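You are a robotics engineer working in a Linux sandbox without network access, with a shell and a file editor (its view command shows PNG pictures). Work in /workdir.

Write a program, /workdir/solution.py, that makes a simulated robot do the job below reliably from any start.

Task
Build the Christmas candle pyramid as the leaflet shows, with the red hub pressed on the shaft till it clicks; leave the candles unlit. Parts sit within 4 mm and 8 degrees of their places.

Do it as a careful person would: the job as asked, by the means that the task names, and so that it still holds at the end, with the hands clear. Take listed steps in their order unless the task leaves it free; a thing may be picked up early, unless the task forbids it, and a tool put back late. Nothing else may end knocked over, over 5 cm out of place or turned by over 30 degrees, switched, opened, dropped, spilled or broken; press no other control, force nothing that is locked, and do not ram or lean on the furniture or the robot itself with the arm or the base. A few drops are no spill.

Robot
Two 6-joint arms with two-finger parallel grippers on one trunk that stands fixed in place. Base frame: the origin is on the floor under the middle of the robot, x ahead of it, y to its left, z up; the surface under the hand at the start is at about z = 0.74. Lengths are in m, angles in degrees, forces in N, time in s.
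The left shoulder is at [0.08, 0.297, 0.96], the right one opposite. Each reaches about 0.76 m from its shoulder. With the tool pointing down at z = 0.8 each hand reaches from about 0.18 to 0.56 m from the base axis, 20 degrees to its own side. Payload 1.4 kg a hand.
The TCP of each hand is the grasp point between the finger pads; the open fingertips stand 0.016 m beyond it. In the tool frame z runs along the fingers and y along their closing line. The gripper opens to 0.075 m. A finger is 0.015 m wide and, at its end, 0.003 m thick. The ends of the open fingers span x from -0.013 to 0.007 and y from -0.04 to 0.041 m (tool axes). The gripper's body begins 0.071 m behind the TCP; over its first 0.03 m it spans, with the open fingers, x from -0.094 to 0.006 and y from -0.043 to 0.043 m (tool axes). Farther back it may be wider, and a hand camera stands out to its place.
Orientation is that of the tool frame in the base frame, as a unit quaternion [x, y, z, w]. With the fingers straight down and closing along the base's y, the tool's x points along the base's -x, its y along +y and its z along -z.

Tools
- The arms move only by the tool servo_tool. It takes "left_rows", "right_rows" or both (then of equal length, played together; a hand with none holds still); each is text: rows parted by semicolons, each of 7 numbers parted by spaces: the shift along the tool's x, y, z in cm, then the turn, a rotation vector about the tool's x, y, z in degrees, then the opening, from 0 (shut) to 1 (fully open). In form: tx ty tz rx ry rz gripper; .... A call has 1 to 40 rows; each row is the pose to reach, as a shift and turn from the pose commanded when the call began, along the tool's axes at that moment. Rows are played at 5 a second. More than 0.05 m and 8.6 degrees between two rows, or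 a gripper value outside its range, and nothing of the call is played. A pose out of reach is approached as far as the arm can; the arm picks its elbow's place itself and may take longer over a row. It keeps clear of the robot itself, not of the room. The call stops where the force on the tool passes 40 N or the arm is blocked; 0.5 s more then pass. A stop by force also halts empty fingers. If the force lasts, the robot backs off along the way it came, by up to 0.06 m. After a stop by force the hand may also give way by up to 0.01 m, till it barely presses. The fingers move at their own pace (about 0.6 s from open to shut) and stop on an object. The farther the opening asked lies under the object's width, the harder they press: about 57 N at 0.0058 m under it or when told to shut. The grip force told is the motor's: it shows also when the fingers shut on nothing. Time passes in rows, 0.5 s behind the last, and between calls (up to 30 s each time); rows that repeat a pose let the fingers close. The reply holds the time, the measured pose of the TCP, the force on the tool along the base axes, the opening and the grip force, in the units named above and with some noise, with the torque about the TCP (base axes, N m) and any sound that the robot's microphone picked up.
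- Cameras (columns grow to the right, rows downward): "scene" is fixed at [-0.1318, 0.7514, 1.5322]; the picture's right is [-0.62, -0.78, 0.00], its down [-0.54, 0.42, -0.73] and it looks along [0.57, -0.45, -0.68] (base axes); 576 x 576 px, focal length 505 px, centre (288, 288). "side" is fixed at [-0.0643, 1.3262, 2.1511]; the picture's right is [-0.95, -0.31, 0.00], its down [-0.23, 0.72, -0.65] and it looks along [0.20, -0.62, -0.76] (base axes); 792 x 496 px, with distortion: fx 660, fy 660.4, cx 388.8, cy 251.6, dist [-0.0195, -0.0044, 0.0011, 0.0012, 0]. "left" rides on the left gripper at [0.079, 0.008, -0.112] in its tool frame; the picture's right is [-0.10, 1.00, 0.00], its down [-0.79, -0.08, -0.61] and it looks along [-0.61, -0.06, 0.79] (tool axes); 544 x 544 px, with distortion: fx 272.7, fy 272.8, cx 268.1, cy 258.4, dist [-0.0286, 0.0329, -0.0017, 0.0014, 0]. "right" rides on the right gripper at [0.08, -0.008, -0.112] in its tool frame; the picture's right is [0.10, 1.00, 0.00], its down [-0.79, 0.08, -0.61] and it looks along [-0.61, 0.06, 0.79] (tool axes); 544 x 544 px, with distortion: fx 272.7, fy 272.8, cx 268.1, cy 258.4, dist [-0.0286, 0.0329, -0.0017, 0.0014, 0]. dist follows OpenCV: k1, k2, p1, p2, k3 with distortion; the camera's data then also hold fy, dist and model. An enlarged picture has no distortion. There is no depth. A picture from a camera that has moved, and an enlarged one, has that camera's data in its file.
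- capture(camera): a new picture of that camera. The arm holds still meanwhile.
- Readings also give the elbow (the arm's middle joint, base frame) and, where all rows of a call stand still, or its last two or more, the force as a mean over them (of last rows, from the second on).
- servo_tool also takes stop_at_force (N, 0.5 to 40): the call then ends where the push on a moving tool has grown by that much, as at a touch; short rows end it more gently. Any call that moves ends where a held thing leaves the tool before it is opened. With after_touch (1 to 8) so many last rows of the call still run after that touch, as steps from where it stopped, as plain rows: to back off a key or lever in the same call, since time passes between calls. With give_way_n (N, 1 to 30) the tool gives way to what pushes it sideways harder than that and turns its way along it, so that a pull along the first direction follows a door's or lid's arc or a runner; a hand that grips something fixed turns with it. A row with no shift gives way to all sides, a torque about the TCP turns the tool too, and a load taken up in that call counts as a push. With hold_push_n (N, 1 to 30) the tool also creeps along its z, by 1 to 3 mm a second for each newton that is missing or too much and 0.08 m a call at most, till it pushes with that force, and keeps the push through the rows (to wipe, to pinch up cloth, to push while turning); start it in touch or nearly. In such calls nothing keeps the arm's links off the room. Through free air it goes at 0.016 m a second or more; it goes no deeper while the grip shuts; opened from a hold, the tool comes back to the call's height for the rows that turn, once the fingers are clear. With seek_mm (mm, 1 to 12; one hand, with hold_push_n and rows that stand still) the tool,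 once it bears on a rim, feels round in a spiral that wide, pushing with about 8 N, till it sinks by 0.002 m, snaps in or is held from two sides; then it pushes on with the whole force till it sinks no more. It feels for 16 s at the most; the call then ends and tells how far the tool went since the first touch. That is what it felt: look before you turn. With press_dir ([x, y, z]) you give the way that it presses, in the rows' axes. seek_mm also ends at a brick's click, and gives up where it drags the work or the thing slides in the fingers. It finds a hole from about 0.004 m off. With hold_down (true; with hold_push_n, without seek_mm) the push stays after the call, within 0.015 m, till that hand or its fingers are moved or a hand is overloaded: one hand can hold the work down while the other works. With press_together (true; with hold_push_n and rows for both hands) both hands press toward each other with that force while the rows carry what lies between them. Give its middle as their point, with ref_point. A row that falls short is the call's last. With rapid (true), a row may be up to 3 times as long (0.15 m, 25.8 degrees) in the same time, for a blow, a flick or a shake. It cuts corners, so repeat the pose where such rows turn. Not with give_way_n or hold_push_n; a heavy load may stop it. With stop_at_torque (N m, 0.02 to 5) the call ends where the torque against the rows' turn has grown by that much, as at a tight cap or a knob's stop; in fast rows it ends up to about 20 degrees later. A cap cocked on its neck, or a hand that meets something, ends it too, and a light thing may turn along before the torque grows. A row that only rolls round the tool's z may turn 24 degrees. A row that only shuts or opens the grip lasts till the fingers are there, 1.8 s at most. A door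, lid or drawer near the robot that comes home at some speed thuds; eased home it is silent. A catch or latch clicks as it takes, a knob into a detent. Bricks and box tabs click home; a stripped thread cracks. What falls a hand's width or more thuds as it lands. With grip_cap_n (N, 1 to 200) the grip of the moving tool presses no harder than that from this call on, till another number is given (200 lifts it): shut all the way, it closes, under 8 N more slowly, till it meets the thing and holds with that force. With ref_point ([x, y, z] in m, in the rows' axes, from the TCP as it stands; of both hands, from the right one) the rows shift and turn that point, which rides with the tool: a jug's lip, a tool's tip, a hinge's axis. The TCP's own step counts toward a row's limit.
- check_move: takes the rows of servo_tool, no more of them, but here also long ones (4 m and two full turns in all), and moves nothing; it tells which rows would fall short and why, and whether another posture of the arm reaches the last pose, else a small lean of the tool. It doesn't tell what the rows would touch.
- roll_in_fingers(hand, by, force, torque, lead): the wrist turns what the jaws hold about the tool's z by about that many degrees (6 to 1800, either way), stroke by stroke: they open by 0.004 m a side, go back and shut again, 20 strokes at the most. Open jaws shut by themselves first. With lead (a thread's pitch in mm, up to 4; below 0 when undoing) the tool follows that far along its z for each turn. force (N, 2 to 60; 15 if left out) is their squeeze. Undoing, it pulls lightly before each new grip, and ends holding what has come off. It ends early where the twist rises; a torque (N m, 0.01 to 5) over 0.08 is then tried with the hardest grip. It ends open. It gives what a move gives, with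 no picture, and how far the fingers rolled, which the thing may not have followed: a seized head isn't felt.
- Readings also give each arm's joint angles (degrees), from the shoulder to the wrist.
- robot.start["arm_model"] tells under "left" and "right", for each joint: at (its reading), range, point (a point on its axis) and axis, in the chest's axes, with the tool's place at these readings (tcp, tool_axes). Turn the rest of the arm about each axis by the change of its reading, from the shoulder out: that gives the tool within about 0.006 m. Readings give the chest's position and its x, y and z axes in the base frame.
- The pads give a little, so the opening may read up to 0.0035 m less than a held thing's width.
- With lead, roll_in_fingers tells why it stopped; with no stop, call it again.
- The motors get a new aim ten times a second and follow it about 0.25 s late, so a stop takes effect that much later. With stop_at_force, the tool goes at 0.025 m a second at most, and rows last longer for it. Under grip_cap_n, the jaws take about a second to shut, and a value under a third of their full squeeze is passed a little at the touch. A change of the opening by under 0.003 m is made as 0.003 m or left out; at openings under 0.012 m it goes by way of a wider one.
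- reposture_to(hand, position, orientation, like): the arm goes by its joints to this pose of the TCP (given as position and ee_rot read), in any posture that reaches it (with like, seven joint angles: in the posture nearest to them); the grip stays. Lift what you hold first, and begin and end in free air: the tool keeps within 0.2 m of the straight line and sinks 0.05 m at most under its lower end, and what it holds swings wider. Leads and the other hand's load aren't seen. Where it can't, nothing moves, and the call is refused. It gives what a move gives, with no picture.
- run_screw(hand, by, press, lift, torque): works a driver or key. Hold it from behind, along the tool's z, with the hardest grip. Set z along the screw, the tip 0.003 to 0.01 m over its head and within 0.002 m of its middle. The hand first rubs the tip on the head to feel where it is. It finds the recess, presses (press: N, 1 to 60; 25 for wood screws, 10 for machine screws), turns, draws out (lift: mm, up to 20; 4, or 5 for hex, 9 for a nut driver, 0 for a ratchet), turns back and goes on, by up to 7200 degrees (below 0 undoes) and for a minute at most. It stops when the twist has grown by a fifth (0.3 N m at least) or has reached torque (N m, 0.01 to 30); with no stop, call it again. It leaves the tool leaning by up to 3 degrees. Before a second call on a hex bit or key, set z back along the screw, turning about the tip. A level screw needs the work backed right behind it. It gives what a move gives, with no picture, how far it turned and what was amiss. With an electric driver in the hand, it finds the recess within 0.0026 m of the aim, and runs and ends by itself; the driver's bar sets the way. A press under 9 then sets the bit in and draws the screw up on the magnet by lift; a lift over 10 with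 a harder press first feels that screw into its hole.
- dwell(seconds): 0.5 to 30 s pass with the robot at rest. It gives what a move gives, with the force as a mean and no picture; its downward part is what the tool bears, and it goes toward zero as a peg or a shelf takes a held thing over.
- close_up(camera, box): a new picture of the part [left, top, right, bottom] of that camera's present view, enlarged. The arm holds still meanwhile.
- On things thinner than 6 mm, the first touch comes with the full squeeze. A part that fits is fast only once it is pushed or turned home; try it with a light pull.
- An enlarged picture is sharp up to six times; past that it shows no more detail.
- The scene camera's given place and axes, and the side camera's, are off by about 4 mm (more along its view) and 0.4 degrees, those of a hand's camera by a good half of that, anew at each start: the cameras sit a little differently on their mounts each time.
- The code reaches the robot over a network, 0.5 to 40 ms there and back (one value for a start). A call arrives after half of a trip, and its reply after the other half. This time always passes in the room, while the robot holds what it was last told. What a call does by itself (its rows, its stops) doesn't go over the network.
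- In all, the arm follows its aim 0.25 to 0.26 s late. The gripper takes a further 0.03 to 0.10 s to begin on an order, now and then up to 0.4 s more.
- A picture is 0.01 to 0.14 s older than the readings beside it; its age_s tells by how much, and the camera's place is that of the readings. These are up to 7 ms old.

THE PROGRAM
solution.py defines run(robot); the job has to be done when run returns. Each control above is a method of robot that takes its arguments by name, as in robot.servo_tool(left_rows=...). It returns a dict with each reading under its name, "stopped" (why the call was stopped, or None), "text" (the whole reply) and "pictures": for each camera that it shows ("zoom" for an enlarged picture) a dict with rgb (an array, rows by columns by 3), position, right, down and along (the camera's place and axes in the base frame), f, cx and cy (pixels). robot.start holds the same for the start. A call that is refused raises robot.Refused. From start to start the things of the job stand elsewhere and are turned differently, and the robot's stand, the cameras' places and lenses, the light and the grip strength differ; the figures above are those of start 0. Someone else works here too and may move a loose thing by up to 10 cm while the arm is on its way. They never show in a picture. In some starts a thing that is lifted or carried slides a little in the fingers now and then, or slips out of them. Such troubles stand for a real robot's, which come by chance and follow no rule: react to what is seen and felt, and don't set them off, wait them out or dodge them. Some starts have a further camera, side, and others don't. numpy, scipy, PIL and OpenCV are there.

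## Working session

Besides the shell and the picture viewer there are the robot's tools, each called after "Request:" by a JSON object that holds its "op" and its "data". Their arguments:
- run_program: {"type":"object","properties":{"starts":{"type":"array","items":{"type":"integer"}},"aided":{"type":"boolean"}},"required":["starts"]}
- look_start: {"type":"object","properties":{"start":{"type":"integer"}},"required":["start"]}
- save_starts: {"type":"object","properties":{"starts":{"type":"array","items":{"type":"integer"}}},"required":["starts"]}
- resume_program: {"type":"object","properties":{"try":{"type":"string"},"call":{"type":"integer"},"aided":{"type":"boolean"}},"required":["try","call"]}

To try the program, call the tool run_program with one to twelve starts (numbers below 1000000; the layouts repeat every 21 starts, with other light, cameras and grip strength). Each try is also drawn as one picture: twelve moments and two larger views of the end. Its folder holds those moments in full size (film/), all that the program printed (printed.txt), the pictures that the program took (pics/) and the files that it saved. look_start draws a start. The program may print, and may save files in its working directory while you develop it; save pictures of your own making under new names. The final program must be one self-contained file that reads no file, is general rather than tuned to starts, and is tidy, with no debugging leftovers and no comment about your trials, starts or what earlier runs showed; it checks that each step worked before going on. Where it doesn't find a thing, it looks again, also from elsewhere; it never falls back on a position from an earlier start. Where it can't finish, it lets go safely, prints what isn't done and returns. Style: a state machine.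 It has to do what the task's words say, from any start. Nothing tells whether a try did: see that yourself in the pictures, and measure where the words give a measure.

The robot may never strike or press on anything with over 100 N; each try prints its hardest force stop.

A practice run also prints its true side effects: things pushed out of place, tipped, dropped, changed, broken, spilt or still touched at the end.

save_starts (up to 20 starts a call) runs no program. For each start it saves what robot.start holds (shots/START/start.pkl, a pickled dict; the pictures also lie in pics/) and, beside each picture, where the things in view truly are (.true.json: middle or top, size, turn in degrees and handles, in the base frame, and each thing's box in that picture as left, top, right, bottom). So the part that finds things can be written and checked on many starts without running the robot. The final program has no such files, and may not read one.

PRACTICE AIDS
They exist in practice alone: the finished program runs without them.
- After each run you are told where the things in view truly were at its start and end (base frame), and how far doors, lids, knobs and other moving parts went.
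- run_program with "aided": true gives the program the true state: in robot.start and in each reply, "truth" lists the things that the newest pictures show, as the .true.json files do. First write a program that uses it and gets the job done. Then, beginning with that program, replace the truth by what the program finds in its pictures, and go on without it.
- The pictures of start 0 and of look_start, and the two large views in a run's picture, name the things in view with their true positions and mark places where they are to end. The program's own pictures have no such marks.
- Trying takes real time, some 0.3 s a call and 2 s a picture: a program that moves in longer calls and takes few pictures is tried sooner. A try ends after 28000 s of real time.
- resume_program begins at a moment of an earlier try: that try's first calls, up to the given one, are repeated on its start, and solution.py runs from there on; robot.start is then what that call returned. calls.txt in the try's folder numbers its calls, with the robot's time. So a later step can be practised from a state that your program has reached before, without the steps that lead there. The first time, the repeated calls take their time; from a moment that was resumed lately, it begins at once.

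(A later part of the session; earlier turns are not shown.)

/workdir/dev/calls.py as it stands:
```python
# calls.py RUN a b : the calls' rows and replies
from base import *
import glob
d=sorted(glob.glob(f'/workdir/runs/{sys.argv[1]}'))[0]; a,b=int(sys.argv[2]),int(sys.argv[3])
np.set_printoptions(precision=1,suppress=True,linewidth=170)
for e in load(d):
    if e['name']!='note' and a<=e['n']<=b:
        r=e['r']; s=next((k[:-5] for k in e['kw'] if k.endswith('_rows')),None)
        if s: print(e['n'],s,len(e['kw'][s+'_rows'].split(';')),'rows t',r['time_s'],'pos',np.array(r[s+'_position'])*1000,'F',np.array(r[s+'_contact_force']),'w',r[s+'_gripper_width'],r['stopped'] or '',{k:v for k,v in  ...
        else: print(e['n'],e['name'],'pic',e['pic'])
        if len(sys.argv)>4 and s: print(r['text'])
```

Request:
{"op": "run_program", "data": {"starts": [42,43,44,45,46,47,48,50,53,56,57,60]}}

```text
start 42: the program ran to its end; ended at 2004 s after 1644 calls; force stops 0; side effects: none; picture: runs/034_start42/film.png
truly, at the start (base frame, m): eight-sided pyramid base middle [0.52, 0.21, 0.758], turned -90.0 degrees; white turntable middle [0.565, -0.109, 0.84], turned -90.0 degrees; wooden snowman middle [0.294, 0.41, 0.769], turned 92.0 degrees; wooden fir tree middle [0.34, 0.473, 0.782], turned 13.0 degrees; wooden fir tree middle [0.314, 0.17, 0.782], turned 150.0 degrees; turned pillar middle [0.432, 0.072, 0.819], turned -90.0 degrees; turned pillar middle [0.432, 0.026, 0.819], turned -90.0 degrees; turned pillar middle [0.432, -0.02, 0.819], turned -90.0 degrees; turned pillar middle [0.432, -0.066, 0.819], turned -90.0 degrees; top cross middle [0.565, 0.018, 0.761], turned -90.0 degrees; fan paddle middle [0.433, 0.53, 0.771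], turned -90.0 degrees; fan paddle middle [0.354, 0.597, 0.749], turned -87.0 degrees; fan paddle middle [0.454, 0.395, 0.756], turned -12.0 degrees; fan paddle middle [0.569, 0.53, 0.771], turned -90.0 degrees; fan paddle middle [0.569, 0.455, 0.771], turned -90.0 degrees; fan paddle middle [0.569, 0.38, 0.771], turned -90.0 degrees
truly, at the end (base frame, m): eight-sided pyramid base middle [0.529, 0.21, 0.758], turned -88.0 degrees; white turntable middle [0.529, 0.211, 0.845], turned -81.0 degrees; wooden snowman middle [0.494, 0.205, 0.801], turned -81.0 degrees; wooden fir tree middle [0.542, 0.243, 0.804], turned 8.0 degrees; wooden fir tree middle [0.55, 0.183, 0.804], turned 114.0 degrees; turned pillar middle [0.582, 0.16, 0.824], turned -86.0 degrees; turned pillar middle [0.58, 0.264, 0.824], turned -73.0 degrees; turned pillar middle [0.475, 0.261, 0.824], turned -42.0 degrees; turned pillar middle [0.478, 0.157, 0.824], turned -81.0 degrees; top cross middle [0.529, 0.21, 0.894], turned -88.0 degrees; fan paddle middle [0.585, 0.257, 0.939], turned -50.0 degrees; fan paddle middle [0.463, 0.235, 0.94], turned 70.0 degrees; fan paddle middle [0.449, 0.181, 0.777], turned -19.0 degrees; fan paddle middle [0.518, 0.282, 0.94], turned 10.0 degrees; fan paddle middle [0.543, 0.14, 0.94], turned -170.0 degrees; fan paddle middle [0.598, 0.187, 0.939], turned -110.0 degrees
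Not done: paddle (1). Last trouble: no grip brings the paddle to its place.
seated 19 troubles 16 calls 1644

start 43: the program ran to its end; ended at 1912 s after 1762 calls; force stops 0; side effects: none; picture: runs/034_start43/film.png
truly, at the start (base frame, m): eight-sided pyramid base middle [0.47, 0.01, 0.758], turned -90.0 degrees; white turntable middle [0.515, -0.309, 0.84], turned -90.0 degrees; wooden snowman middle [0.364, 0.15, 0.778], turned -140.0 degrees; wooden fir tree middle [0.291, 0.253, 0.782], turned 111.0 degrees; wooden fir tree middle [0.246, -0.11, 0.773], turned 93.0 degrees; turned pillar middle [0.382, -0.128, 0.819], turned -90.0 degrees; turned pillar middle [0.382, -0.174, 0.819], turned -90.0 degrees; turned pillar middle [0.382, -0.22, 0.819], turned -90.0 degrees; turned pillar middle [0.382, -0.266, 0.819], turned -90.0 degrees; top cross middle [0.515, -0.182, 0.761], turned -90.0 degrees; fan paddle middle [0.383, 0.33, 0.771], turned -90.0 degrees; fan paddle middle [0.383, 0.255, 0.771], turned -90.0 degrees; fan paddle middle [0.266, 0.163, 0.759], turned -128.0 degrees; fan paddle middle [0.519, 0.33, 0.771], turned -90.0 degrees; fan paddle middle [0.519, 0.255, 0.771], turned -90.0 degrees; fan paddle middle [0.519, 0.18, 0.771], turned -90.0 degrees
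truly, at the end (base frame, m): eight-sided pyramid base middle [0.464, 0.003, 0.758], turned -89.0 degrees; white turntable middle [0.465, 0.004, 0.845], turned -70.0 degrees; wooden snowman middle [0.431, -0.009, 0.801], turned -65.0 degrees; wooden fir tree middle [0.47, 0.037, 0.804], turned -166.0 degrees; wooden fir tree middle [0.491, -0.019, 0.804], turned -38.0 degrees; turned pillar middle [0.516, 0.057, 0.824], turned -72.0 degrees; turned pillar middle [0.518, -0.047, 0.824], turned -75.0 degrees; turned pillar middle [0.411, 0.054, 0.824], turned -74.0 degrees; turned pillar middle [0.413, -0.05, 0.824], turned -46.0 degrees; top cross middle [0.465, 0.003, 0.894], turned -89.0 degrees; fan paddle middle [0.384, 0.329, 0.771], turned -90.0 degrees; fan paddle middle [0.384, 0.254, 0.771], turned -90.0 degrees; fan paddle middle [0.266, 0.162, 0.757], turned -87.0 degrees; fan paddle middle [0.52, 0.329, 0.771], turned -90.0 degrees; fan paddle middle [0.52, 0.254, 0.771], turned -90.0 degrees; fan paddle middle [0.52, 0.179, 0.771], turned -90.0 degrees
Not done: candle (1), hub (1), paddle (6), pressing the hub. Last trouble: no grip brings the candle to its place.
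seated 12 troubles 16 calls 1762

start 44: the program ran to its end; ended at 1722 s after 1419 calls; force stops 0; side effects: none; picture: runs/034_start44/film.png
truly, at the start (base frame, m): eight-sided pyramid base middle [0.526, 0.065, 0.758], turned -89.0 degrees; white turntable middle [0.579, -0.253, 0.84], turned -89.0 degrees; wooden snowman middle [0.289, 0.277, 0.769], turned -111.0 degrees; wooden fir tree middle [0.362, 0.116, 0.785], turned -22.0 degrees; wooden fir tree middle [0.326, 0.004, 0.782], turned -3.0 degrees; turned pillar middle [0.441, -0.076, 0.819], turned -89.0 degrees; turned pillar middle [0.442, -0.122, 0.819], turned -89.0 degrees; turned pillar middle [0.444, -0.168, 0.819], turned -89.0 degrees; turned pillar middle [0.445, -0.214, 0.819], turned -89.0 degrees; top cross middle [0.576, -0.126, 0.761], turned -89.0 degrees; fan paddle middle [0.384, 0.391, 0.771], turned -48.0 degrees; fan paddle middle [0.432, 0.307, 0.771], turned -89.0 degrees; fan paddle middle [0.434, 0.232, 0.771], turned -89.0 degrees; fan paddle middle [0.566, 0.386, 0.771], turned -89.0 degrees; fan paddle middle [0.568, 0.311, 0.771], turned -89.0 degrees; fan paddle middle [0.57, 0.236, 0.771], turned -89.0 degrees
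truly, at the end (base frame, m): eight-sided pyramid base middle [0.528, 0.06, 0.758], turned -87.0 degrees; white turntable middle [0.528, 0.06, 0.845], turned -86.0 degrees; wooden snowman middle [0.492, 0.058, 0.801], turned -88.0 degrees; wooden fir tree middle [0.543, 0.091, 0.804], turned -136.0 degrees; wooden fir tree middle [0.547, 0.031, 0.804], turned 41.0 degrees; turned pillar middle [0.582, 0.01, 0.824], turned -112.0 degrees; turned pillar middle [0.577, 0.114, 0.824], turned -71.0 degrees; turned pillar middle [0.478, 0.006, 0.824], turned -73.0 degrees; turned pillar middle [0.473, 0.11, 0.824], turned -54.0 degrees; top cross middle [0.528, 0.06, 0.894], turned -87.0 degrees; fan paddle middle [0.464, 0.092, 0.94], turned 63.0 degrees; fan paddle middle [0.592, 0.028, 0.94], turned -117.0 degrees; fan paddle middle [0.524, 0.132, 0.94], turned 3.0 degrees; fan paddle middle [0.532, -0.012, 0.94], turned -177.0 degrees; fan paddle middle [0.588, 0.1, 0.94], turned -57.0 degrees; fan paddle middle [0.468, 0.02, 0.94], turned 123.0 degrees
The pyramid is built.
seated 20 troubles 7 calls 1419

start 45: the program ran to its end; ended at 1476 s after 1394 calls; force stops 0; side effects: none; picture: runs/034_start45/film.png
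truly, at the start (base frame, m): eight-sided pyramid base middle [0.566, 0.217, 0.758], turned -90.0 degrees; white turntable middle [0.612, -0.101, 0.84], turned -90.0 degrees; wooden snowman middle [0.508, 0.438, 0.778], turned 148.0 degrees; wooden fir tree middle [0.37, 0.534, 0.782], turned -152.0 degrees; wooden fir tree middle [0.377, -0.04, 0.782], turned -35.0 degrees; turned pillar middle [0.479, 0.079, 0.819], turned -90.0 degrees; turned pillar middle [0.479, 0.033, 0.819], turned -90.0 degrees; turned pillar middle [0.479, -0.013, 0.819], turned -90.0 degrees; turned pillar middle [0.479, -0.059, 0.819], turned -90.0 degrees; top cross middle [0.612, 0.026, 0.761], turned -90.0 degrees; fan paddle middle [0.478, 0.537, 0.771], turned -90.0 degrees; fan paddle middle [0.351, 0.397, 0.751], turned -171.0 degrees; fan paddle middle [0.479, 0.387, 0.771], turned -90.0 degrees; fan paddle middle [0.614, 0.538, 0.771], turned -90.0 degrees; fan paddle middle [0.614, 0.463, 0.771], turned -90.0 degrees; fan paddle middle [0.615, 0.388, 0.771], turned -90.0 degrees
truly, at the end (base frame, m): eight-sided pyramid base middle [0.56, 0.213, 0.758], turned -90.0 degrees; white turntable middle [0.559, 0.213, 0.845], turned -91.0 degrees; wooden snowman middle [0.525, 0.213, 0.801], turned -93.0 degrees; wooden fir tree middle [0.576, 0.182, 0.804], turned 44.0 degrees; wooden fir tree middle [0.577, 0.243, 0.805], turned -169.0 degrees; turned pillar middle [0.612, 0.16, 0.824], turned -91.0 degrees; turned pillar middle [0.508, 0.265, 0.824], turned -53.0 degrees; turned pillar middle [0.507, 0.161, 0.824], turned -85.0 degrees; turned pillar middle [0.612, 0.264, 0.824], turned -50.0 degrees; top cross middle [0.56, 0.213, 0.894], turned -90.0 degrees; fan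 paddle middle [0.498, 0.25, 0.94], turned 59.0 degrees; fan paddle middle [0.56, 0.284, 0.94], turned -1.0 degrees; fan paddle middle [0.558, 0.141, 0.94], turned 179.0 degrees; fan paddle middle [0.622, 0.248, 0.94], turned -61.0 degrees; fan paddle middle [0.621, 0.176, 0.94], turned -121.0 degrees; fan paddle middle [0.497, 0.177, 0.94], turned 119.0 degrees
The pyramid is built.
seated 20 troubles 2 calls 1394

start 46: the program ran to its end; ended at 1421 s after 1322 calls; force stops 0; side effects: none; picture: runs/034_start46/film.png
truly, at the start (base frame, m): eight-sided pyramid base middle [0.579, 0.066, 0.758], turned -90.0 degrees; white turntable middle [0.625, -0.253, 0.84], turned -90.0 degrees; wooden snowman middle [0.335, 0.15, 0.769], turned 55.0 degrees; wooden fir tree middle [0.38, 0.205, 0.782], turned -103.0 degrees; wooden fir tree middle [0.373, -0.109, 0.782], turned 100.0 degrees; turned pillar middle [0.492, -0.073, 0.819], turned -90.0 degrees; turned pillar middle [0.492, -0.119, 0.819], turned -90.0 degrees; turned pillar middle [0.492, -0.165, 0.819], turned -90.0 degrees; turned pillar middle [0.492, -0.211, 0.819], turned -90.0 degrees; top cross middle [0.625, -0.126, 0.761], turned -90.0 degrees; fan paddle middle [0.411, 0.41, 0.754], turned -3.0 degrees; fan paddle middle [0.49, 0.31, 0.771], turned -90.0 degrees; fan paddle middle [0.491, 0.235, 0.771], turned -90.0 degrees; fan paddle middle [0.631, 0.407, 0.762], turned 73.0 degrees; fan paddle middle [0.626, 0.311, 0.771], turned -90.0 degrees; fan paddle middle [0.627, 0.236, 0.771], turned -90.0 degrees
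truly, at the end (base frame, m): eight-sided pyramid base middle [0.575, 0.071, 0.758], turned -90.0 degrees; white turntable middle [0.575, 0.071, 0.845], turned -88.0 degrees; wooden snowman middle [0.54, 0.07, 0.8], turned -85.0 degrees; wooden fir tree middle [0.592, 0.102, 0.804], turned 49.0 degrees; wooden fir tree middle [0.593, 0.041, 0.804], turned 101.0 degrees; turned pillar middle [0.628, 0.122, 0.824], turned -67.0 degrees; turned pillar middle [0.524, 0.123, 0.824], turned -75.0 degrees; turned pillar middle [0.523, 0.019, 0.824], turned -66.0 degrees; turned pillar middle [0.627, 0.018, 0.824], turned -119.0 degrees; top cross middle [0.576, 0.071, 0.894], turned -91.0 degrees; fan paddle middle [0.516, 0.031, 0.94], turned 124.0 degrees; fan paddle middle [0.58, -0.001, 0.94], turned -176.0 degrees; fan paddle middle [0.635, 0.111, 0.94], turned -56.0 degrees; fan paddle middle [0.511, 0.102, 0.94], turned 64.0 degrees; fan paddle middle [0.64, 0.039, 0.94], turned -116.0 degrees; fan paddle middle [0.57, 0.143, 0.94], turned 4.0 degrees
The pyramid is built.
seated 20 troubles 3 calls 1322

start 47: the program ran to its end; ended at 1726 s after 1631 calls; force stops 0; side effects: none; picture: runs/034_start47/film.png
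truly, at the start (base frame, m): eight-sided pyramid base middle [0.526, 0.054, 0.758], turned -91.0 degrees; white turntable middle [0.568, -0.265, 0.84], turned -91.0 degrees; wooden snowman middle [0.344, 0.27, 0.778], turned 106.0 degrees; wooden fir tree middle [0.29, 0.253, 0.773], turned -1.0 degrees; wooden fir tree middle [0.305, 0.034, 0.773], turned 158.0 degrees; turned pillar middle [0.436, -0.083, 0.819], turned -91.0 degrees; turned pillar middle [0.436, -0.129, 0.819], turned -91.0 degrees; turned pillar middle [0.436, -0.175, 0.819], turned -91.0 degrees; turned pillar middle [0.435, -0.221, 0.819], turned -91.0 degrees; top cross middle [0.569, -0.138, 0.761], turned -91.0 degrees; fan paddle middle [0.441, 0.375, 0.771], turned -91.0 degrees; fan paddle middle [0.44, 0.3, 0.771], turned -91.0 degrees; fan paddle middle [0.317, 0.157, 0.753], turned 148.0 degrees; fan paddle middle [0.577, 0.374, 0.771], turned -91.0 degrees; fan paddle middle [0.576, 0.299, 0.771], turned -91.0 degrees; fan paddle middle [0.576, 0.224, 0.771], turned -91.0 degrees
truly, at the end (base frame, m): eight-sided pyramid base middle [0.529, 0.049, 0.758], turned -88.0 degrees; white turntable middle [0.529, 0.048, 0.845], turned -90.0 degrees; wooden snowman middle [0.494, 0.048, 0.801], turned -83.0 degrees; wooden fir tree middle [0.546, 0.019, 0.805], turned -17.0 degrees; wooden fir tree middle [0.546, 0.079, 0.804], turned -111.0 degrees; turned pillar middle [0.579, 0.102, 0.824], turned -52.0 degrees; turned pillar middle [0.583, -0.002, 0.824], turned -80.0 degrees; turned pillar middle [0.479, -0.005, 0.824], turned -88.0 degrees; turned pillar middle [0.475, 0.099, 0.824], turned -72.0 degrees; top cross middle [0.529, 0.048, 0.894], turned -88.0 degrees; fan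 paddle middle [0.533, -0.023, 0.94], turned -177.0 degrees; fan paddle middle [0.526, 0.12, 0.94], turned 3.0 degrees; fan paddle middle [0.593, 0.016, 0.94], turned -117.0 degrees; fan paddle middle [0.465, 0.082, 0.94], turned 63.0 degrees; fan paddle middle [0.589, 0.088, 0.94], turned -57.0 degrees; fan paddle middle [0.469, 0.01, 0.94], turned 123.0 degrees
The pyramid is built.
seated 20 troubles 6 calls 1631

start 48: the program ran to its end; ended at 2161 s after 1943 calls; force stops 0; side effects: none; picture: runs/034_start48/film.png
truly, at the start (base frame, m): eight-sided pyramid base middle [0.57, 0.16, 0.758], turned -90.0 degrees; white turntable middle [0.615, -0.159, 0.84], turned -90.0 degrees; wooden snowman middle [0.338, 0.232, 0.769], turned -125.0 degrees; wooden fir tree middle [0.369, 0.319, 0.782], turned -43.0 degrees; wooden fir tree middle [0.386, -0.074, 0.782], turned 1.0 degrees; turned pillar middle [0.482, 0.022, 0.819], turned -90.0 degrees; turned pillar middle [0.482, -0.024, 0.819], turned -90.0 degrees; turned pillar middle [0.482, -0.07, 0.819], turned -90.0 degrees; turned pillar middle [0.482, -0.116, 0.819], turned -90.0 degrees; top cross middle [0.615, -0.032, 0.761], turned -90.0 degrees; fan paddle middle [0.483, 0.48, 0.771], turned -90.0 degrees; fan paddle middle [0.323, 0.446, 0.745], turned -35.0 degrees; fan paddle middle [0.483, 0.33, 0.771], turned -90.0 degrees; fan paddle middle [0.635, 0.495, 0.762], turned 65.0 degrees; fan paddle middle [0.619, 0.405, 0.771], turned -90.0 degrees; fan paddle middle [0.461, 0.397, 0.77], turned -93.0 degrees
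truly, at the end (base frame, m): eight-sided pyramid base middle [0.578, 0.161, 0.758], turned -87.0 degrees; white turntable middle [0.578, 0.161, 0.845], turned -83.0 degrees; wooden snowman middle [0.543, 0.157, 0.8], turned -82.0 degrees; wooden fir tree middle [0.599, 0.133, 0.804], turned -4.0 degrees; wooden fir tree middle [0.591, 0.194, 0.805], turned -121.0 degrees; turned pillar middle [0.627, 0.216, 0.824], turned -73.0 degrees; turned pillar middle [0.523, 0.21, 0.824], turned -56.0 degrees; turned pillar middle [0.529, 0.106, 0.824], turned -71.0 degrees; turned pillar middle [0.633, 0.112, 0.824], turned 3.0 degrees; top cross middle [0.578, 0.162, 0.894], turned -87.0 degrees; fan paddle middle [0.582, 0.089, 0.94], turned -176.0 degrees; fan paddle middle [0.573, 0.233, 0.94], turned 4.0 degrees; fan paddle middle [0.518, 0.121, 0.94], turned 124.0 degrees; fan paddle middle [0.637, 0.201, 0.94], turned -56.0 degrees; fan paddle middle [0.513, 0.193, 0.94], turned 64.0 degrees; fan paddle middle [0.642, 0.129, 0.94], turned -116.0 degrees
The pyramid is built.
seated 20 troubles 9 calls 1943

start 50: the program ran to its end; ended at 576 s after 528 calls; force stops 0; side effects: none; picture: runs/034_start50/film.png
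truly, at the start (base frame, m): eight-sided pyramid base middle [0.556, 0.038, 0.758], turned -90.0 degrees; white turntable middle [0.622, -0.301, 0.84], turned -90.0 degrees; wooden snowman middle [0.368, 0.128, 0.778], turned -153.0 degrees; wooden fir tree middle [0.352, 0.215, 0.773], turned 20.0 degrees; wooden fir tree middle [0.374, 0.04, 0.782], turned -69.0 degrees; turned pillar middle [0.489, -0.12, 0.819], turned -90.0 degrees; turned pillar middle [0.489, -0.166, 0.819], turned -90.0 degrees; turned pillar middle [0.489, -0.212, 0.819], turned -90.0 degrees; turned pillar middle [0.489, -0.258, 0.819], turned -90.0 degrees; top cross middle [0.622, -0.174, 0.761], turned -90.0 degrees; fan paddle middle [0.489, 0.338, 0.771], turned -90.0 degrees; fan paddle middle [0.353, 0.307, 0.752], turned -66.0 degrees; fan paddle middle [0.489, 0.188, 0.771], turned -90.0 degrees; fan paddle middle [0.662, 0.386, 0.754], turned 88.0 degrees; fan paddle middle [0.625, 0.263, 0.771], turned -90.0 degrees; fan paddle middle [0.625, 0.188, 0.771], turned -90.0 degrees
truly, at the end (base frame, m): eight-sided pyramid base middle [0.553, 0.043, 0.758], turned -17.0 degrees; white turntable middle [0.553, 0.043, 0.845], turned 7.0 degrees; wooden snowman middle [0.558, 0.008, 0.8], turned 8.0 degrees; wooden fir tree middle [0.521, 0.056, 0.804], turned 144.0 degrees; wooden fir tree middle [0.581, 0.064, 0.804], turned 45.0 degrees; turned pillar middle [0.518, 0.108, 0.824], turned 17.0 degrees; turned pillar middle [0.488, 0.008, 0.824], turned 16.0 degrees; turned pillar middle [0.618, 0.077, 0.824], turned -9.0 degrees; turned pillar middle [0.587, -0.022, 0.824], turned 6.0 degrees; top cross middle [0.553, 0.043, 0.894], turned -17.0 degrees; fan paddle middle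 [0.489, 0.338, 0.771], turned -90.0 degrees; fan paddle middle [0.353, 0.307, 0.752], turned -66.0 degrees; fan paddle middle [0.489, 0.188, 0.771], turned -90.0 degrees; fan paddle middle [0.662, 0.386, 0.754], turned 89.0 degrees; fan paddle middle [0.625, 0.263, 0.771], turned -90.0 degrees; fan paddle middle [0.625, 0.188, 0.771], turned -90.0 degrees
Not done: candle (4), hub (1), paddle (6), pressing the hub. Last trouble: the arm has fallen short.
seated 9 troubles 10 calls 516

start 53: the program ran to its end; ended at 1848 s after 1599 calls; force stops 0; side effects: none; picture: runs/034_start53/film.png
truly, at the start (base frame, m): eight-sided pyramid base middle [0.518, 0.162, 0.758], turned -92.0 degrees; white turntable middle [0.553, -0.159, 0.84], turned -92.0 degrees; wooden snowman middle [0.358, 0.223, 0.781], turned -92.0 degrees; wooden fir tree middle [0.422, 0.276, 0.761], turned -106.0 degrees; wooden fir tree middle [0.357, 0.167, 0.785], turned -92.0 degrees; turned pillar middle [0.426, 0.027, 0.819], turned -92.0 degrees; turned pillar middle [0.424, -0.019, 0.819], turned -92.0 degrees; turned pillar middle [0.423, -0.065, 0.819], turned -92.0 degrees; turned pillar middle [0.421, -0.111, 0.819], turned -92.0 degrees; top cross middle [0.557, -0.032, 0.761], turned -92.0 degrees; fan paddle middle [0.442, 0.484, 0.771], turned -92.0 degrees; fan paddle middle [0.328, 0.402, 0.753], turned -159.0 degrees; fan paddle middle [0.449, 0.391, 0.768], turned -45.0 degrees; fan paddle middle [0.578, 0.48, 0.771], turned -92.0 degrees; fan paddle middle [0.6, 0.41, 0.764], turned -98.0 degrees; fan paddle middle [0.573, 0.33, 0.771], turned -92.0 degrees
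truly, at the end (base frame, m): eight-sided pyramid base middle [0.523, 0.158, 0.758], turned -92.0 degrees; white turntable middle [0.523, 0.158, 0.845], turned -102.0 degrees; wooden snowman middle [0.489, 0.165, 0.8], turned -99.0 degrees; wooden fir tree middle [0.534, 0.125, 0.805], turned -75.0 degrees; wooden fir tree middle [0.547, 0.184, 0.804], turned -122.0 degrees; turned pillar middle [0.576, 0.209, 0.824], turned -67.0 degrees; turned pillar middle [0.573, 0.105, 0.824], turned -97.0 degrees; turned pillar middle [0.469, 0.108, 0.824], turned -79.0 degrees; turned pillar middle [0.473, 0.212, 0.824], turned -48.0 degrees; top cross middle [0.524, 0.159, 0.894], turned -92.0 degrees; fan paddle middle [0.591, 0.182, 0.94], turned -71.0 degrees; fan paddle middle [0.469, 0.205, 0.94], turned 49.0 degrees; fan paddle middle [0.455, 0.135, 0.94], turned 109.0 degrees; fan paddle middle [0.51, 0.088, 0.94], turned 169.0 degrees; fan paddle middle [0.537, 0.229, 0.94], turned -11.0 degrees; fan paddle middle [0.578, 0.111, 0.94], turned -131.0 degrees
Not done: tree (2), paddle (1). Last trouble: no grip brings the tree to its place.
seated 17 troubles 14 calls 1599

start 56: the program ran to its end; ended at 1778 s after 1536 calls; force stops 0; side effects: none; picture: runs/034_start56/film.png
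truly, at the start (base frame, m): eight-sided pyramid base middle [0.57, 0.16, 0.758], turned -90.0 degrees; white turntable middle [0.615, -0.159, 0.84], turned -90.0 degrees; wooden snowman middle [0.408, 0.216, 0.781], turned -90.0 degrees; wooden fir tree middle [0.348, 0.248, 0.773], turned 102.0 degrees; wooden fir tree middle [0.348, 0.05, 0.773], turned 84.0 degrees; turned pillar middle [0.482, 0.022, 0.819], turned -90.0 degrees; turned pillar middle [0.482, -0.024, 0.819], turned -90.0 degrees; turned pillar middle [0.482, -0.07, 0.819], turned -90.0 degrees; turned pillar middle [0.482, -0.116, 0.819], turned -90.0 degrees; top cross middle [0.615, -0.032, 0.761], turned -90.0 degrees; fan paddle middle [0.393, 0.559, 0.756], turned 26.0 degrees; fan paddle middle [0.458, 0.342, 0.761], turned -176.0 degrees; fan paddle middle [0.389, 0.432, 0.756], turned 179.0 degrees; fan paddle middle [0.619, 0.48, 0.771], turned -90.0 degrees; fan paddle middle [0.619, 0.405, 0.771], turned -90.0 degrees; fan paddle middle [0.619, 0.33, 0.771], turned -90.0 degrees
truly, at the end (base frame, m): eight-sided pyramid base middle [0.577, 0.162, 0.758], turned -34.0 degrees; white turntable middle [0.578, 0.162, 0.845], turned -33.0 degrees; wooden snowman middle [0.558, 0.133, 0.8], turned -32.0 degrees; wooden fir tree middle [0.562, 0.193, 0.805], turned 172.0 degrees; wooden fir tree middle [0.613, 0.16, 0.804], turned -146.0 degrees; turned pillar middle [0.563, 0.234, 0.824], turned -31.0 degrees; turned pillar middle [0.65, 0.176, 0.824], turned 28.0 degrees; turned pillar middle [0.592, 0.09, 0.824], turned -21.0 degrees; turned pillar middle [0.505, 0.148, 0.824], turned -17.0 degrees; top cross middle [0.578, 0.162, 0.894], turned -34.0 degrees; fan paddle middle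 [0.518, 0.202, 0.94], turned 56.0 degrees; fan paddle middle [0.637, 0.122, 0.94], turned -124.0 degrees; fan paddle middle [0.642, 0.193, 0.94], turned -64.0 degrees; fan paddle middle [0.572, 0.09, 0.94], turned 176.0 degrees; fan paddle middle [0.583, 0.234, 0.94], turned -4.0 degrees; fan paddle middle [0.513, 0.131, 0.94], turned 116.0 degrees
The pyramid is built.
seated 20 troubles 8 calls 1536

start 57: the program ran to its end; ended at 2120 s after 1837 calls; force stops 1, the hardest at 42 N; side effects: none; picture: runs/034_start57/film.png
truly, at the start (base frame, m): eight-sided pyramid base middle [0.52, 0.11, 0.758], turned -90.0 degrees; white turntable middle [0.565, -0.209, 0.84], turned -90.0 degrees; wooden snowman middle [0.294, 0.174, 0.769], turned -13.0 degrees; wooden fir tree middle [0.295, 0.273, 0.773], turned 72.0 degrees; wooden fir tree middle [0.288, 0.105, 0.752], turned -132.0 degrees; turned pillar middle [0.432, -0.028, 0.819], turned -90.0 degrees; turned pillar middle [0.432, -0.074, 0.819], turned -90.0 degrees; turned pillar middle [0.432, -0.12, 0.819], turned -90.0 degrees; turned pillar middle [0.432, -0.166, 0.819], turned -90.0 degrees; top cross middle [0.565, -0.082, 0.761], turned -90.0 degrees; fan paddle middle [0.36, 0.464, 0.765], turned 48.0 degrees; fan paddle middle [0.432, 0.355, 0.771], turned -90.0 degrees; fan paddle middle [0.432, 0.28, 0.771], turned -90.0 degrees; fan paddle middle [0.568, 0.43, 0.771], turned -90.0 degrees; fan paddle middle [0.568, 0.355, 0.771], turned -90.0 degrees; fan paddle middle [0.589, 0.285, 0.767], turned -71.0 degrees
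truly, at the end (base frame, m): eight-sided pyramid base middle [0.529, 0.102, 0.758], turned -89.0 degrees; white turntable middle [0.53, 0.102, 0.845], turned -83.0 degrees; wooden snowman middle [0.495, 0.098, 0.801], turned -83.0 degrees; wooden fir tree middle [0.543, 0.134, 0.804], turned 42.0 degrees; wooden fir tree middle [0.551, 0.074, 0.805], turned -115.0 degrees; turned pillar middle [0.479, 0.049, 0.824], turned -83.0 degrees; turned pillar middle [0.58, 0.155, 0.824], turned -66.0 degrees; turned pillar middle [0.583, 0.051, 0.824], turned -83.0 degrees; turned pillar middle [0.476, 0.153, 0.824], turned -59.0 degrees; top cross middle [0.53, 0.102, 0.894], turned -89.0 degrees; fan paddle middle [0.595, 0.072, 0.94], turned -115.0 degrees; fan paddle middle [0.524, 0.174, 0.939], turned 5.0 degrees; fan paddle middle [0.536, 0.031, 0.94], turned -175.0 degrees; fan paddle middle [0.471, 0.061, 0.94], turned 125.0 degrees; fan paddle middle [0.465, 0.133, 0.94], turned 65.0 degrees; fan paddle middle [0.589, 0.144, 0.939], turned -55.0 degrees
Not done: snowman (1), tree (2), paddle (2). Last trouble: no grip brings the snowman to its place.
seated 15 troubles 16 calls 1837

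start 60: the program ran to its end; ended at 1846 s after 1704 calls; force stops 0; side effects: none; picture: runs/034_start60/film.png
truly, at the start (base frame, m): eight-sided pyramid base middle [0.57, 0.06, 0.758], turned -90.0 degrees; white turntable middle [0.615, -0.259, 0.84], turned -90.0 degrees; wooden snowman middle [0.364, 0.377, 0.778], turned 36.0 degrees; wooden fir tree middle [0.336, 0.134, 0.773], turned 179.0 degrees; wooden fir tree middle [0.347, 0.053, 0.773], turned 54.0 degrees; turned pillar middle [0.482, -0.078, 0.819], turned -90.0 degrees; turned pillar middle [0.482, -0.124, 0.819], turned -90.0 degrees; turned pillar middle [0.482, -0.17, 0.819], turned -90.0 degrees; turned pillar middle [0.482, -0.216, 0.819], turned -90.0 degrees; top cross middle [0.615, -0.132, 0.761], turned -90.0 degrees; fan paddle middle [0.472, 0.391, 0.772], turned 80.0 degrees; fan paddle middle [0.483, 0.305, 0.771], turned -90.0 degrees; fan paddle middle [0.483, 0.23, 0.771], turned -90.0 degrees; fan paddle middle [0.619, 0.38, 0.771], turned -90.0 degrees; fan paddle middle [0.619, 0.305, 0.771], turned -90.0 degrees; fan paddle middle [0.619, 0.23, 0.771], turned -90.0 degrees
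truly, at the end (base frame, m): eight-sided pyramid base middle [0.577, 0.05, 0.758], turned -95.0 degrees; white turntable middle [0.577, 0.05, 0.845], turned -100.0 degrees; wooden snowman middle [0.542, 0.056, 0.8], turned -102.0 degrees; wooden fir tree middle [0.588, 0.017, 0.804], turned 174.0 degrees; wooden fir tree middle [0.599, 0.076, 0.805], turned 127.0 degrees; turned pillar middle [0.633, 0.098, 0.824], turned -57.0 degrees; turned pillar middle [0.625, -0.006, 0.824], turned -65.0 degrees; turned pillar middle [0.521, 0.002, 0.824], turned -53.0 degrees; turned pillar middle [0.529, 0.106, 0.824], turned -66.0 degrees; top cross middle [0.577, 0.051, 0.894], turned -94.0 degrees; fan paddle middle [0.521, 0.095, 0.94], turned 51.0 degrees; fan paddle middle [0.644, 0.075, 0.94], turned -69.0 degrees; fan paddle middle [0.51, 0.024, 0.94], turned 111.0 degrees; fan paddle middle [0.565, -0.021, 0.939], turned 171.0 degrees; fan paddle middle [0.632, 0.004, 0.94], turned -129.0 degrees; fan paddle middle [0.588, 0.121, 0.94], turned -9.0 degrees
The pyramid is built.
seated 20 troubles 6 calls 1704
```

```bash
cd /workdir; cp -r src dev/old/r034; for s in 42 43 44 45 46 47 48 50 53 56 57 60; do echo "--- $s"; awk '/^== /{st=$2" "$4} /^   route/{rt=$2} /^!! /{print st, rt, substr($0,11,120)}' runs/034_start$s/dev.txt | uniq -f2 -c; done
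```

```text
--- 42
      4 take 855 paddle  Lost('the paddle is not where it was') 
     12 plan 1195 paddle  NoWay('no grip brings the paddle to its place') 
--- 43
      1 put 532 candle  Blocked('it does not go in') 
      1 put 704 candle  Short('the arm has fallen short') 
      1 put 843 candle  Lost('the candle is not where it was') 
      1 put 877 candle  Blocked('it does not go in') 
      1 take 1271 candle  Lost('the candle is not where it was') 
      1 plan 1326 candle  NoWay('no grip brings the candle to its place') 
      1 take 1399 candle  Lost('the candle is not where it was') 
      9 plan 1441 candle  NoWay('no grip brings the candle to its place') 
--- 44
      7 steer 909 paddle  Lost('the paddle is not where it was') 
--- 45
      1 put 716 candle  Blocked('it does not go in') 
      1 take 1217 paddle  Lost('the paddle is not where it was') 
--- 46
      3 steer 946 paddle  Lost('the paddle is not where it was') 
--- 47
      4 put 224 tree  Blocked('it does not go in') 
      1 put 676 tree  Short('the arm has fallen short') 
      1 steer 1340 paddle  Lost('the paddle is not where it was') 
--- 48
      4 put 829 paddle  Lost('the paddle is not where it was') 
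      1 put 1281 paddle  Blocked('it does not go in') 
      2 put 1418 paddle  Lost('the paddle is not where it was') 
      1 take 1582 paddle  Stopped('stopped in row 3 (right hand): the held thing left the tool; the commanded pose is now the measured one') 
      1 hand_over 1696 paddle  Short('the arm has fallen short') 
--- 50
     10 put 460 candle  Short('the arm has fallen short') 
--- 53
      4 hand_over 175 tree  Lost('the tree is not where it was') 
     10 plan 1207 tree  NoWay('no grip brings the tree to its place') 
--- 56
      1 steer 465 candle  Stopped('stopped in row 30 (left hand): the held thing left the tool; the commanded pose is now the measured one') 
      1 put 551 candle  NoWay('out of reach') 
      1 put 872 paddle  Lost('the paddle is not where it was') 
      1 put 882 paddle  Blocked('it does not go in') 
      4 put 1063 paddle  Lost('the paddle is not where it was') 
--- 57
      4 hand_over 183 tree  Lost('the tree is not where it was') 
      1 take 314 tree  Stopped('stopped in row 1 (left hand): the force on the tool passed its limit at 42 N (the readings are from after the 
      1 put 404 tree  Blocked('it does not go in') 
     10 plan 1418 snowman  NoWay('no grip brings the snowman to its place') 
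--- 60
      4 put 142 tree  Blocked('it does not go in') 
      1 take 545 tree  Short('the arm has fallen short') 
      1 take 1160 hub  Lost('the hub is not where it was') 
```

```bash
cd /workdir && grep -n "== put call 460" runs/034_start50/dev.txt; awk '/== choose call 4[0-9][0-9]/{p=1} p' runs/034_start50/dev.txt | cut -c1-170 | head -70; python3 dev/calls.py 034_start50 460 470 1 | cut -c1-700
```

```text
542:== put call 460 cpu 80
== choose call 429 cpu 71
== plan call 429 cpu 71
   route candle 9.7 [('left', 30, array([ 0., -0., 56.]))] turn 75 5.9s
== steer call 429 cpu 76
   stroke base base left lean 20 at [ -0.57 100.68  27.16] 75 [0. 0. 0.] share 1.00 9.3
     look 104 tray 0.89/480 | l   1.1   1.3   0.1   0.0  -0.0   0.1 m4
       base      0.84/551   0.1  -0.3   0.0   0.0   0.0  -0.0 | sd   0.3   0.2   0.0   0.0   0.0   0.1
      hover [ 0.42  0.32 -0.9 ] droop [0. 0. 0.] warp [-0.17 -0.41 -0.2 ]
     look 105 tray 0.92/425 | l   0.0   0.5  -0.1  -0.0   0.0   0.1 m1
       base      0.92/486  -0.0  -0.0   0.0   0.0   0.0   0.0 | sd   0.3   0.2   0.0   0.0   0.0   0.1
   grasp near [-0.32  0.29  1.14] [-3.83  0.95  1.35]
      hover [ 0.52 -0.46 -1.75] droop [ 0.17  0.13 -0.36] warp [-0.02  0.22  0.06]
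     look 106 tray 0.94/364 | l   0.2   0.1   0.4  -0.0   0.0  -0.0 m1
       base      0.91/447   0.1  -0.0   0.0  -0.0   0.0  -0.0 | sd   0.3   0.2   0.0   0.0   0.0   0.1
   grasp miss [-0.16 -0.29  2.37] [-7.07  2.2   2.9 ]
   width 10.3 8.0
   lag [ 3.42 -5.32 -0.  ] [-3.09  4.45  2.48]
   lag [ 3.3  -3.96 -0.  ] [-5.34  7.12  3.96]
   lag [ 2.84 -3.46 -0.  ] [-5.13  6.42  3.76]
   steered 73.39462906656749 [-5.03  4.33 -0.  ] [-1.24  0.98  1.59]
     look 107 tray 0.77/466 | l  -0.2   2.2  -1.4   0.0   0.2   0.1 m9
       base      0.90/536   1.5   0.9   0.0  -0.0   0.0  -0.3 | sd   0.1   0.2   0.0   0.0   0.0   0.1
   moved [-3.34  4.8   0.  ] [ 0.    0.   73.04]
== choose call 449 cpu 77
== plan call 449 cpu 77
   route candle 12.5 [('left', 15, array([ 0., -0., 56.]))] turn 0 3.0s
== take call 449 cpu 80
     look 108 tray 0.71/578 | l  -0.1  -0.9   0.6  -0.2   0.2  -0.1 m4
       candle    0.74/65   -0.1  -0.1   0.2   0.1   0.0  -0.0 | sd   1.1   0.4   1.3   0.4   1.0   2.5
      hover [-0.04 -1.18  0.24] droop [0. 0. 0.] warp [1.42 1.96 0.13]
     look 109 tray 0.78/579 | l  -0.3  -0.2  -0.0  -0.1   0.2  -0.2 m3
       candle    0.70/87    0.2   0.0  -0.3   0.0  -0.0  -0.0 | sd   0.9   0.4   1.1   0.4   0.9   2.5
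   grasp miss [-0.33  1.27 -0.04] [-3.78  6.25  0.79]
   width 12.6 14.0
   lifted [ 1.37 -4.98 -1.02]
     look 110 tray 0.83/594 | l   0.6   0.9  -1.3   0.0   0.2   0.0 m8
       candle    0.31/39   -7.6  -1.8  -2.4   1.2  -7.2   0.3 | sd   1.0   0.4   1.7   0.7   0.5   1.5
     look 111 WIDE tray 0.83/594 | l   0.6   0.9  -1.3   0.1   0.2   0.0 m8
       candle    0.44/48   -8.6  -2.9  -1.5   2.8 -10.8   2.0 | sd   2.4   0.5   4.1   2.1   0.8   4.3
== plan call 460 cpu 80
   route candle 12.5 [] turn 0 0.0s
== put call 460 cpu 80
   put left lean 15 [  0.4  106.46   5.6 ] 12.5
!! trouble Short('the arm has fallen short') 
== recover call 463 cpu 81
!! trouble Short('the arm has fallen short') 
== recover call 467 cpu 81
!! trouble Short('the arm has fallen short') 
== recover call 471 cpu 81
!! trouble Short('the arm has fallen short') 
== recover call 475 cpu 81
   settle right [0. 0. 0. 0. 0. 0.] [0.1 0.  0.2 0.  0.  0. ] 0.7000000000000455 None
!! trouble Short('the arm has fallen short') 
== recover call 480 cpu 81
   settle right [0. 0. 0. 0. 0. 0.] [0. 0. 0. 0. 0. 0.] 0.7000000000000455 None
!! trouble Short('the arm has fallen short') 
== recover call 485 cpu 81
   settle right [0. 0. 0. 0. 0. 0.] [0. 0. 0. 0. 0. 0.] 0.7000000000000455 None
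!! trouble Short('the arm has fallen short') 
== recover call 490 cpu 81
   settle right [0. 0. 0. 0. 0. 0.] [0. 0. 0. 0. 0. 0.] 0.6999999999999318 None
!! trouble Short('the arm has fallen short') 
== recover call 495 cpu 81
   settle right [0. 0. 0. 0. 0. 0.] [0. 0. 0. 0. 0. 0.] 0.6999999999999318 None
!! trouble Short('the arm has fallen short') 
== recover call 500 cpu 81
   settle right [0. 0. 0. 0. 0. 0.] [0. 0. 0. 0. 0. 0.] 0.7000000000000455 None
!! trouble Short('the arm has fallen short') 
   settle left [-0.1  0.   0.   0.   0.   0. ] [ 0.1  0.  -0.3  0.   0.   0. ] 0.7999999999999545 None
   settle right [0. 0. 0. 0. 0. 0.] [ 0.   -0.2   0.   -0.11  0.13 -0.01] 0.7000000000000455 None
460 close_up pic 277
461 left 40 rows t 491.7 pos [607.2 143.6 956.7] F [-8.   2.3 -1.3] w 0.0126  
time_s: 491.7
left_position: [0.6072, 0.1436, 0.9567]
left_ee_rot: [-0.501, 0.83, -0.205, 0.134]
left_contact_force: [-8.0, 2.3, -1.3]
left_wrist_torque: [-0.03, 0.04, 0.01]
left_gripper_width: 0.0126
left_grip_force: 50.9
left_joint angles: [9.5, 49.2, 0.0, 46.1, 57.4, 82.5, 73.6]
left_elbow: [0.277, 0.2641, 1.1321]
right_position: [0.252, -0.3824, 1.023]
right_ee_rot: [0.013, 0.996, -0.006, 0.093]
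right_contact_force: [-1.0, 0.5, 0.3]
right_wrist_torque: [0.07, -0.01, 0.01]
right_gripper_width: 0.0387
right_grip_force: 0.0
right_joint angles: [-21.7, -13.2, 0.0, 105.5, 77.5, 86.8, -19.9]
right_elbow: [0.0221, -0.2851, 1.217]
left joints allow a turn about the tool's z of: [30.0, -40.0]
chest position: [-0.0, -0.0, 0.96]
chest axes: [[1.0, 0.0, 0.0], [0.0, 1.0, 0.0], [0.0, 0.0, 1.0]]
head pan, tilt: [-3.1, 62.1]
462 left 5 rows t 493.3 pos [572.3 112.9 845.7] F [-10.7   2.2  -0.6] w 0.0126  
time_s: 493.3
left_position: [0.5723, 0.1129, 0.8457]
left_ee_rot: [-0.692, 0.712, -0.106, -0.053]
left_contact_force: [-10.7, 2.2, -0.6]
left_wrist_torque: [0.05, -0.05, -0.02]
left_gripper_width: 0.0126
left_grip_force: 49.9
left_joint angles: [12.0, 61.8, 0.0, 45.1, 66.2, 78.1, 101.0]
left_elbow: [0.3069, 0.2471, 1.0849]
right_position: [0.252, -0.3824, 1.023]
right_ee_rot: [0.013, 0.996, -0.006, 0.093]
right_contact_force: [0.2, 0.5, 0.1]
right_wrist_torque: [-0.01, 0.03, 0.0]
right_gripper_width: 0.0387
right_grip_force: 0.1
right_joint angles: [-21.7, -13.2, 0.0, 105.5, 77.5, 86.8, -19.9]
right_elbow: [0.0221, -0.2851, 1.217]
left joints allow a turn about the tool's z of: [20.0, -10.0]
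chest position: [-0.0, -0.0, 0.96]
chest axes: [[1.0, 0.0, 0.0], [0.0, 1.0, 0.0], [0.0, 0.0, 1.0]]
head pan, tilt: [-3.1, 62.1]
463 right 35 rows t 500.6 pos [466.5 123.  946.3] F [-0.9 -1.2  0.1] w 0.0387  
time_s: 500.6
left_position: [0.5723, 0.1126, 0.8456]
left_ee_rot: [-0.691, 0.713, -0.106, -0.053]
left_contact_force: [-5.3, 0.4, 0.4]
left_wrist_torque: [0.03, -0.08, 0.01]
left_gripper_width: 0.0126
left_grip_force: 50.4
left_joint angles: [12.0, 61.8, 0.0, 45.1, 66.2, 78.1, 101.0]
left_elbow: [0.3069, 0.2471, 1.0849]
right_position: [0.4665, 0.123, 0.9463]
right_ee_rot: [0.211, 0.829, 0.171, 0.489]
right_contact_force: [-0.9, -1.2, 0.1]
right_wrist_torque: [-0.05, 0.03, 0.03]
right_gripper_width: 0.0387
right_grip_force: 0.2
right_joint angles: [54.3, 36.5, 0.0, 83.4, 8.7, 132.1, 61.8]
right_elbow: [0.163, -0.1559, 1.1722]
right hand out of reach, approached as far as the arm can: row 33 (row 33: the arm would meet the other arm; short by 0.027 m and 2.0 degrees)
right joints allow a turn about the tool's z of: [50.0, 0.0]
chest position: [-0.0, -0.0, 0.96]
chest axes: [[1.0, 0.0, 0.0], [0.0, 1.0, 0.0], [0.0, 0.0, 1.0]]
head pan, tilt: [-3.1, 62.1]
464 dwell pic 277
465 dwell pic 277
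466 dwell pic 277
467 right 5 rows t 504.9 pos [466.3 123.1 946.1] F [-1.3 -3.3 -0.5] w 0.0387  
time_s: 504.9
left_position: [0.5723, 0.1125, 0.8455]
left_ee_rot: [-0.691, 0.713, -0.106, -0.053]
left_contact_force: [-4.3, 1.7, 0.6]
left_wrist_torque: [0.01, -0.04, -0.01]
left_gripper_width: 0.0126
left_grip_force: 50.1
left_joint angles: [12.0, 61.9, 0.0, 45.0, 66.2, 78.1, 101.0]
left_elbow: [0.3069, 0.2471, 1.0849]
right_position: [0.4663, 0.1231, 0.9461]
right_ee_rot: [0.211, 0.829, 0.171, 0.489]
right_contact_force: [-1.3, -3.3, -0.5]
right_wrist_torque: [-0.02, -0.04, 0.06]
right_gripper_width: 0.0387
right_grip_force: 0.0
right_joint angles: [54.3, 36.5, 0.0, 83.4, 8.7, 132.1, 61.8]
right_elbow: [0.163, -0.1559, 1.1722]
right hand out of reach, approached as far as the arm can: row 1 (row 1: the arm would meet the other arm; short by 0.013 m and 7.0 degrees)
right joints allow a turn about the tool's z of: [50.0, 0.0]
chest position: [-0.0, -0.0, 0.96]
chest axes: [[1.0, 0.0, 0.0], [0.0, 1.0, 0.0], [0.0, 0.0, 1.0]]
head pan, tilt: [-3.1, 62.1]
468 dwell pic 277
469 dwell pic 277
470 dwell pic 277
```

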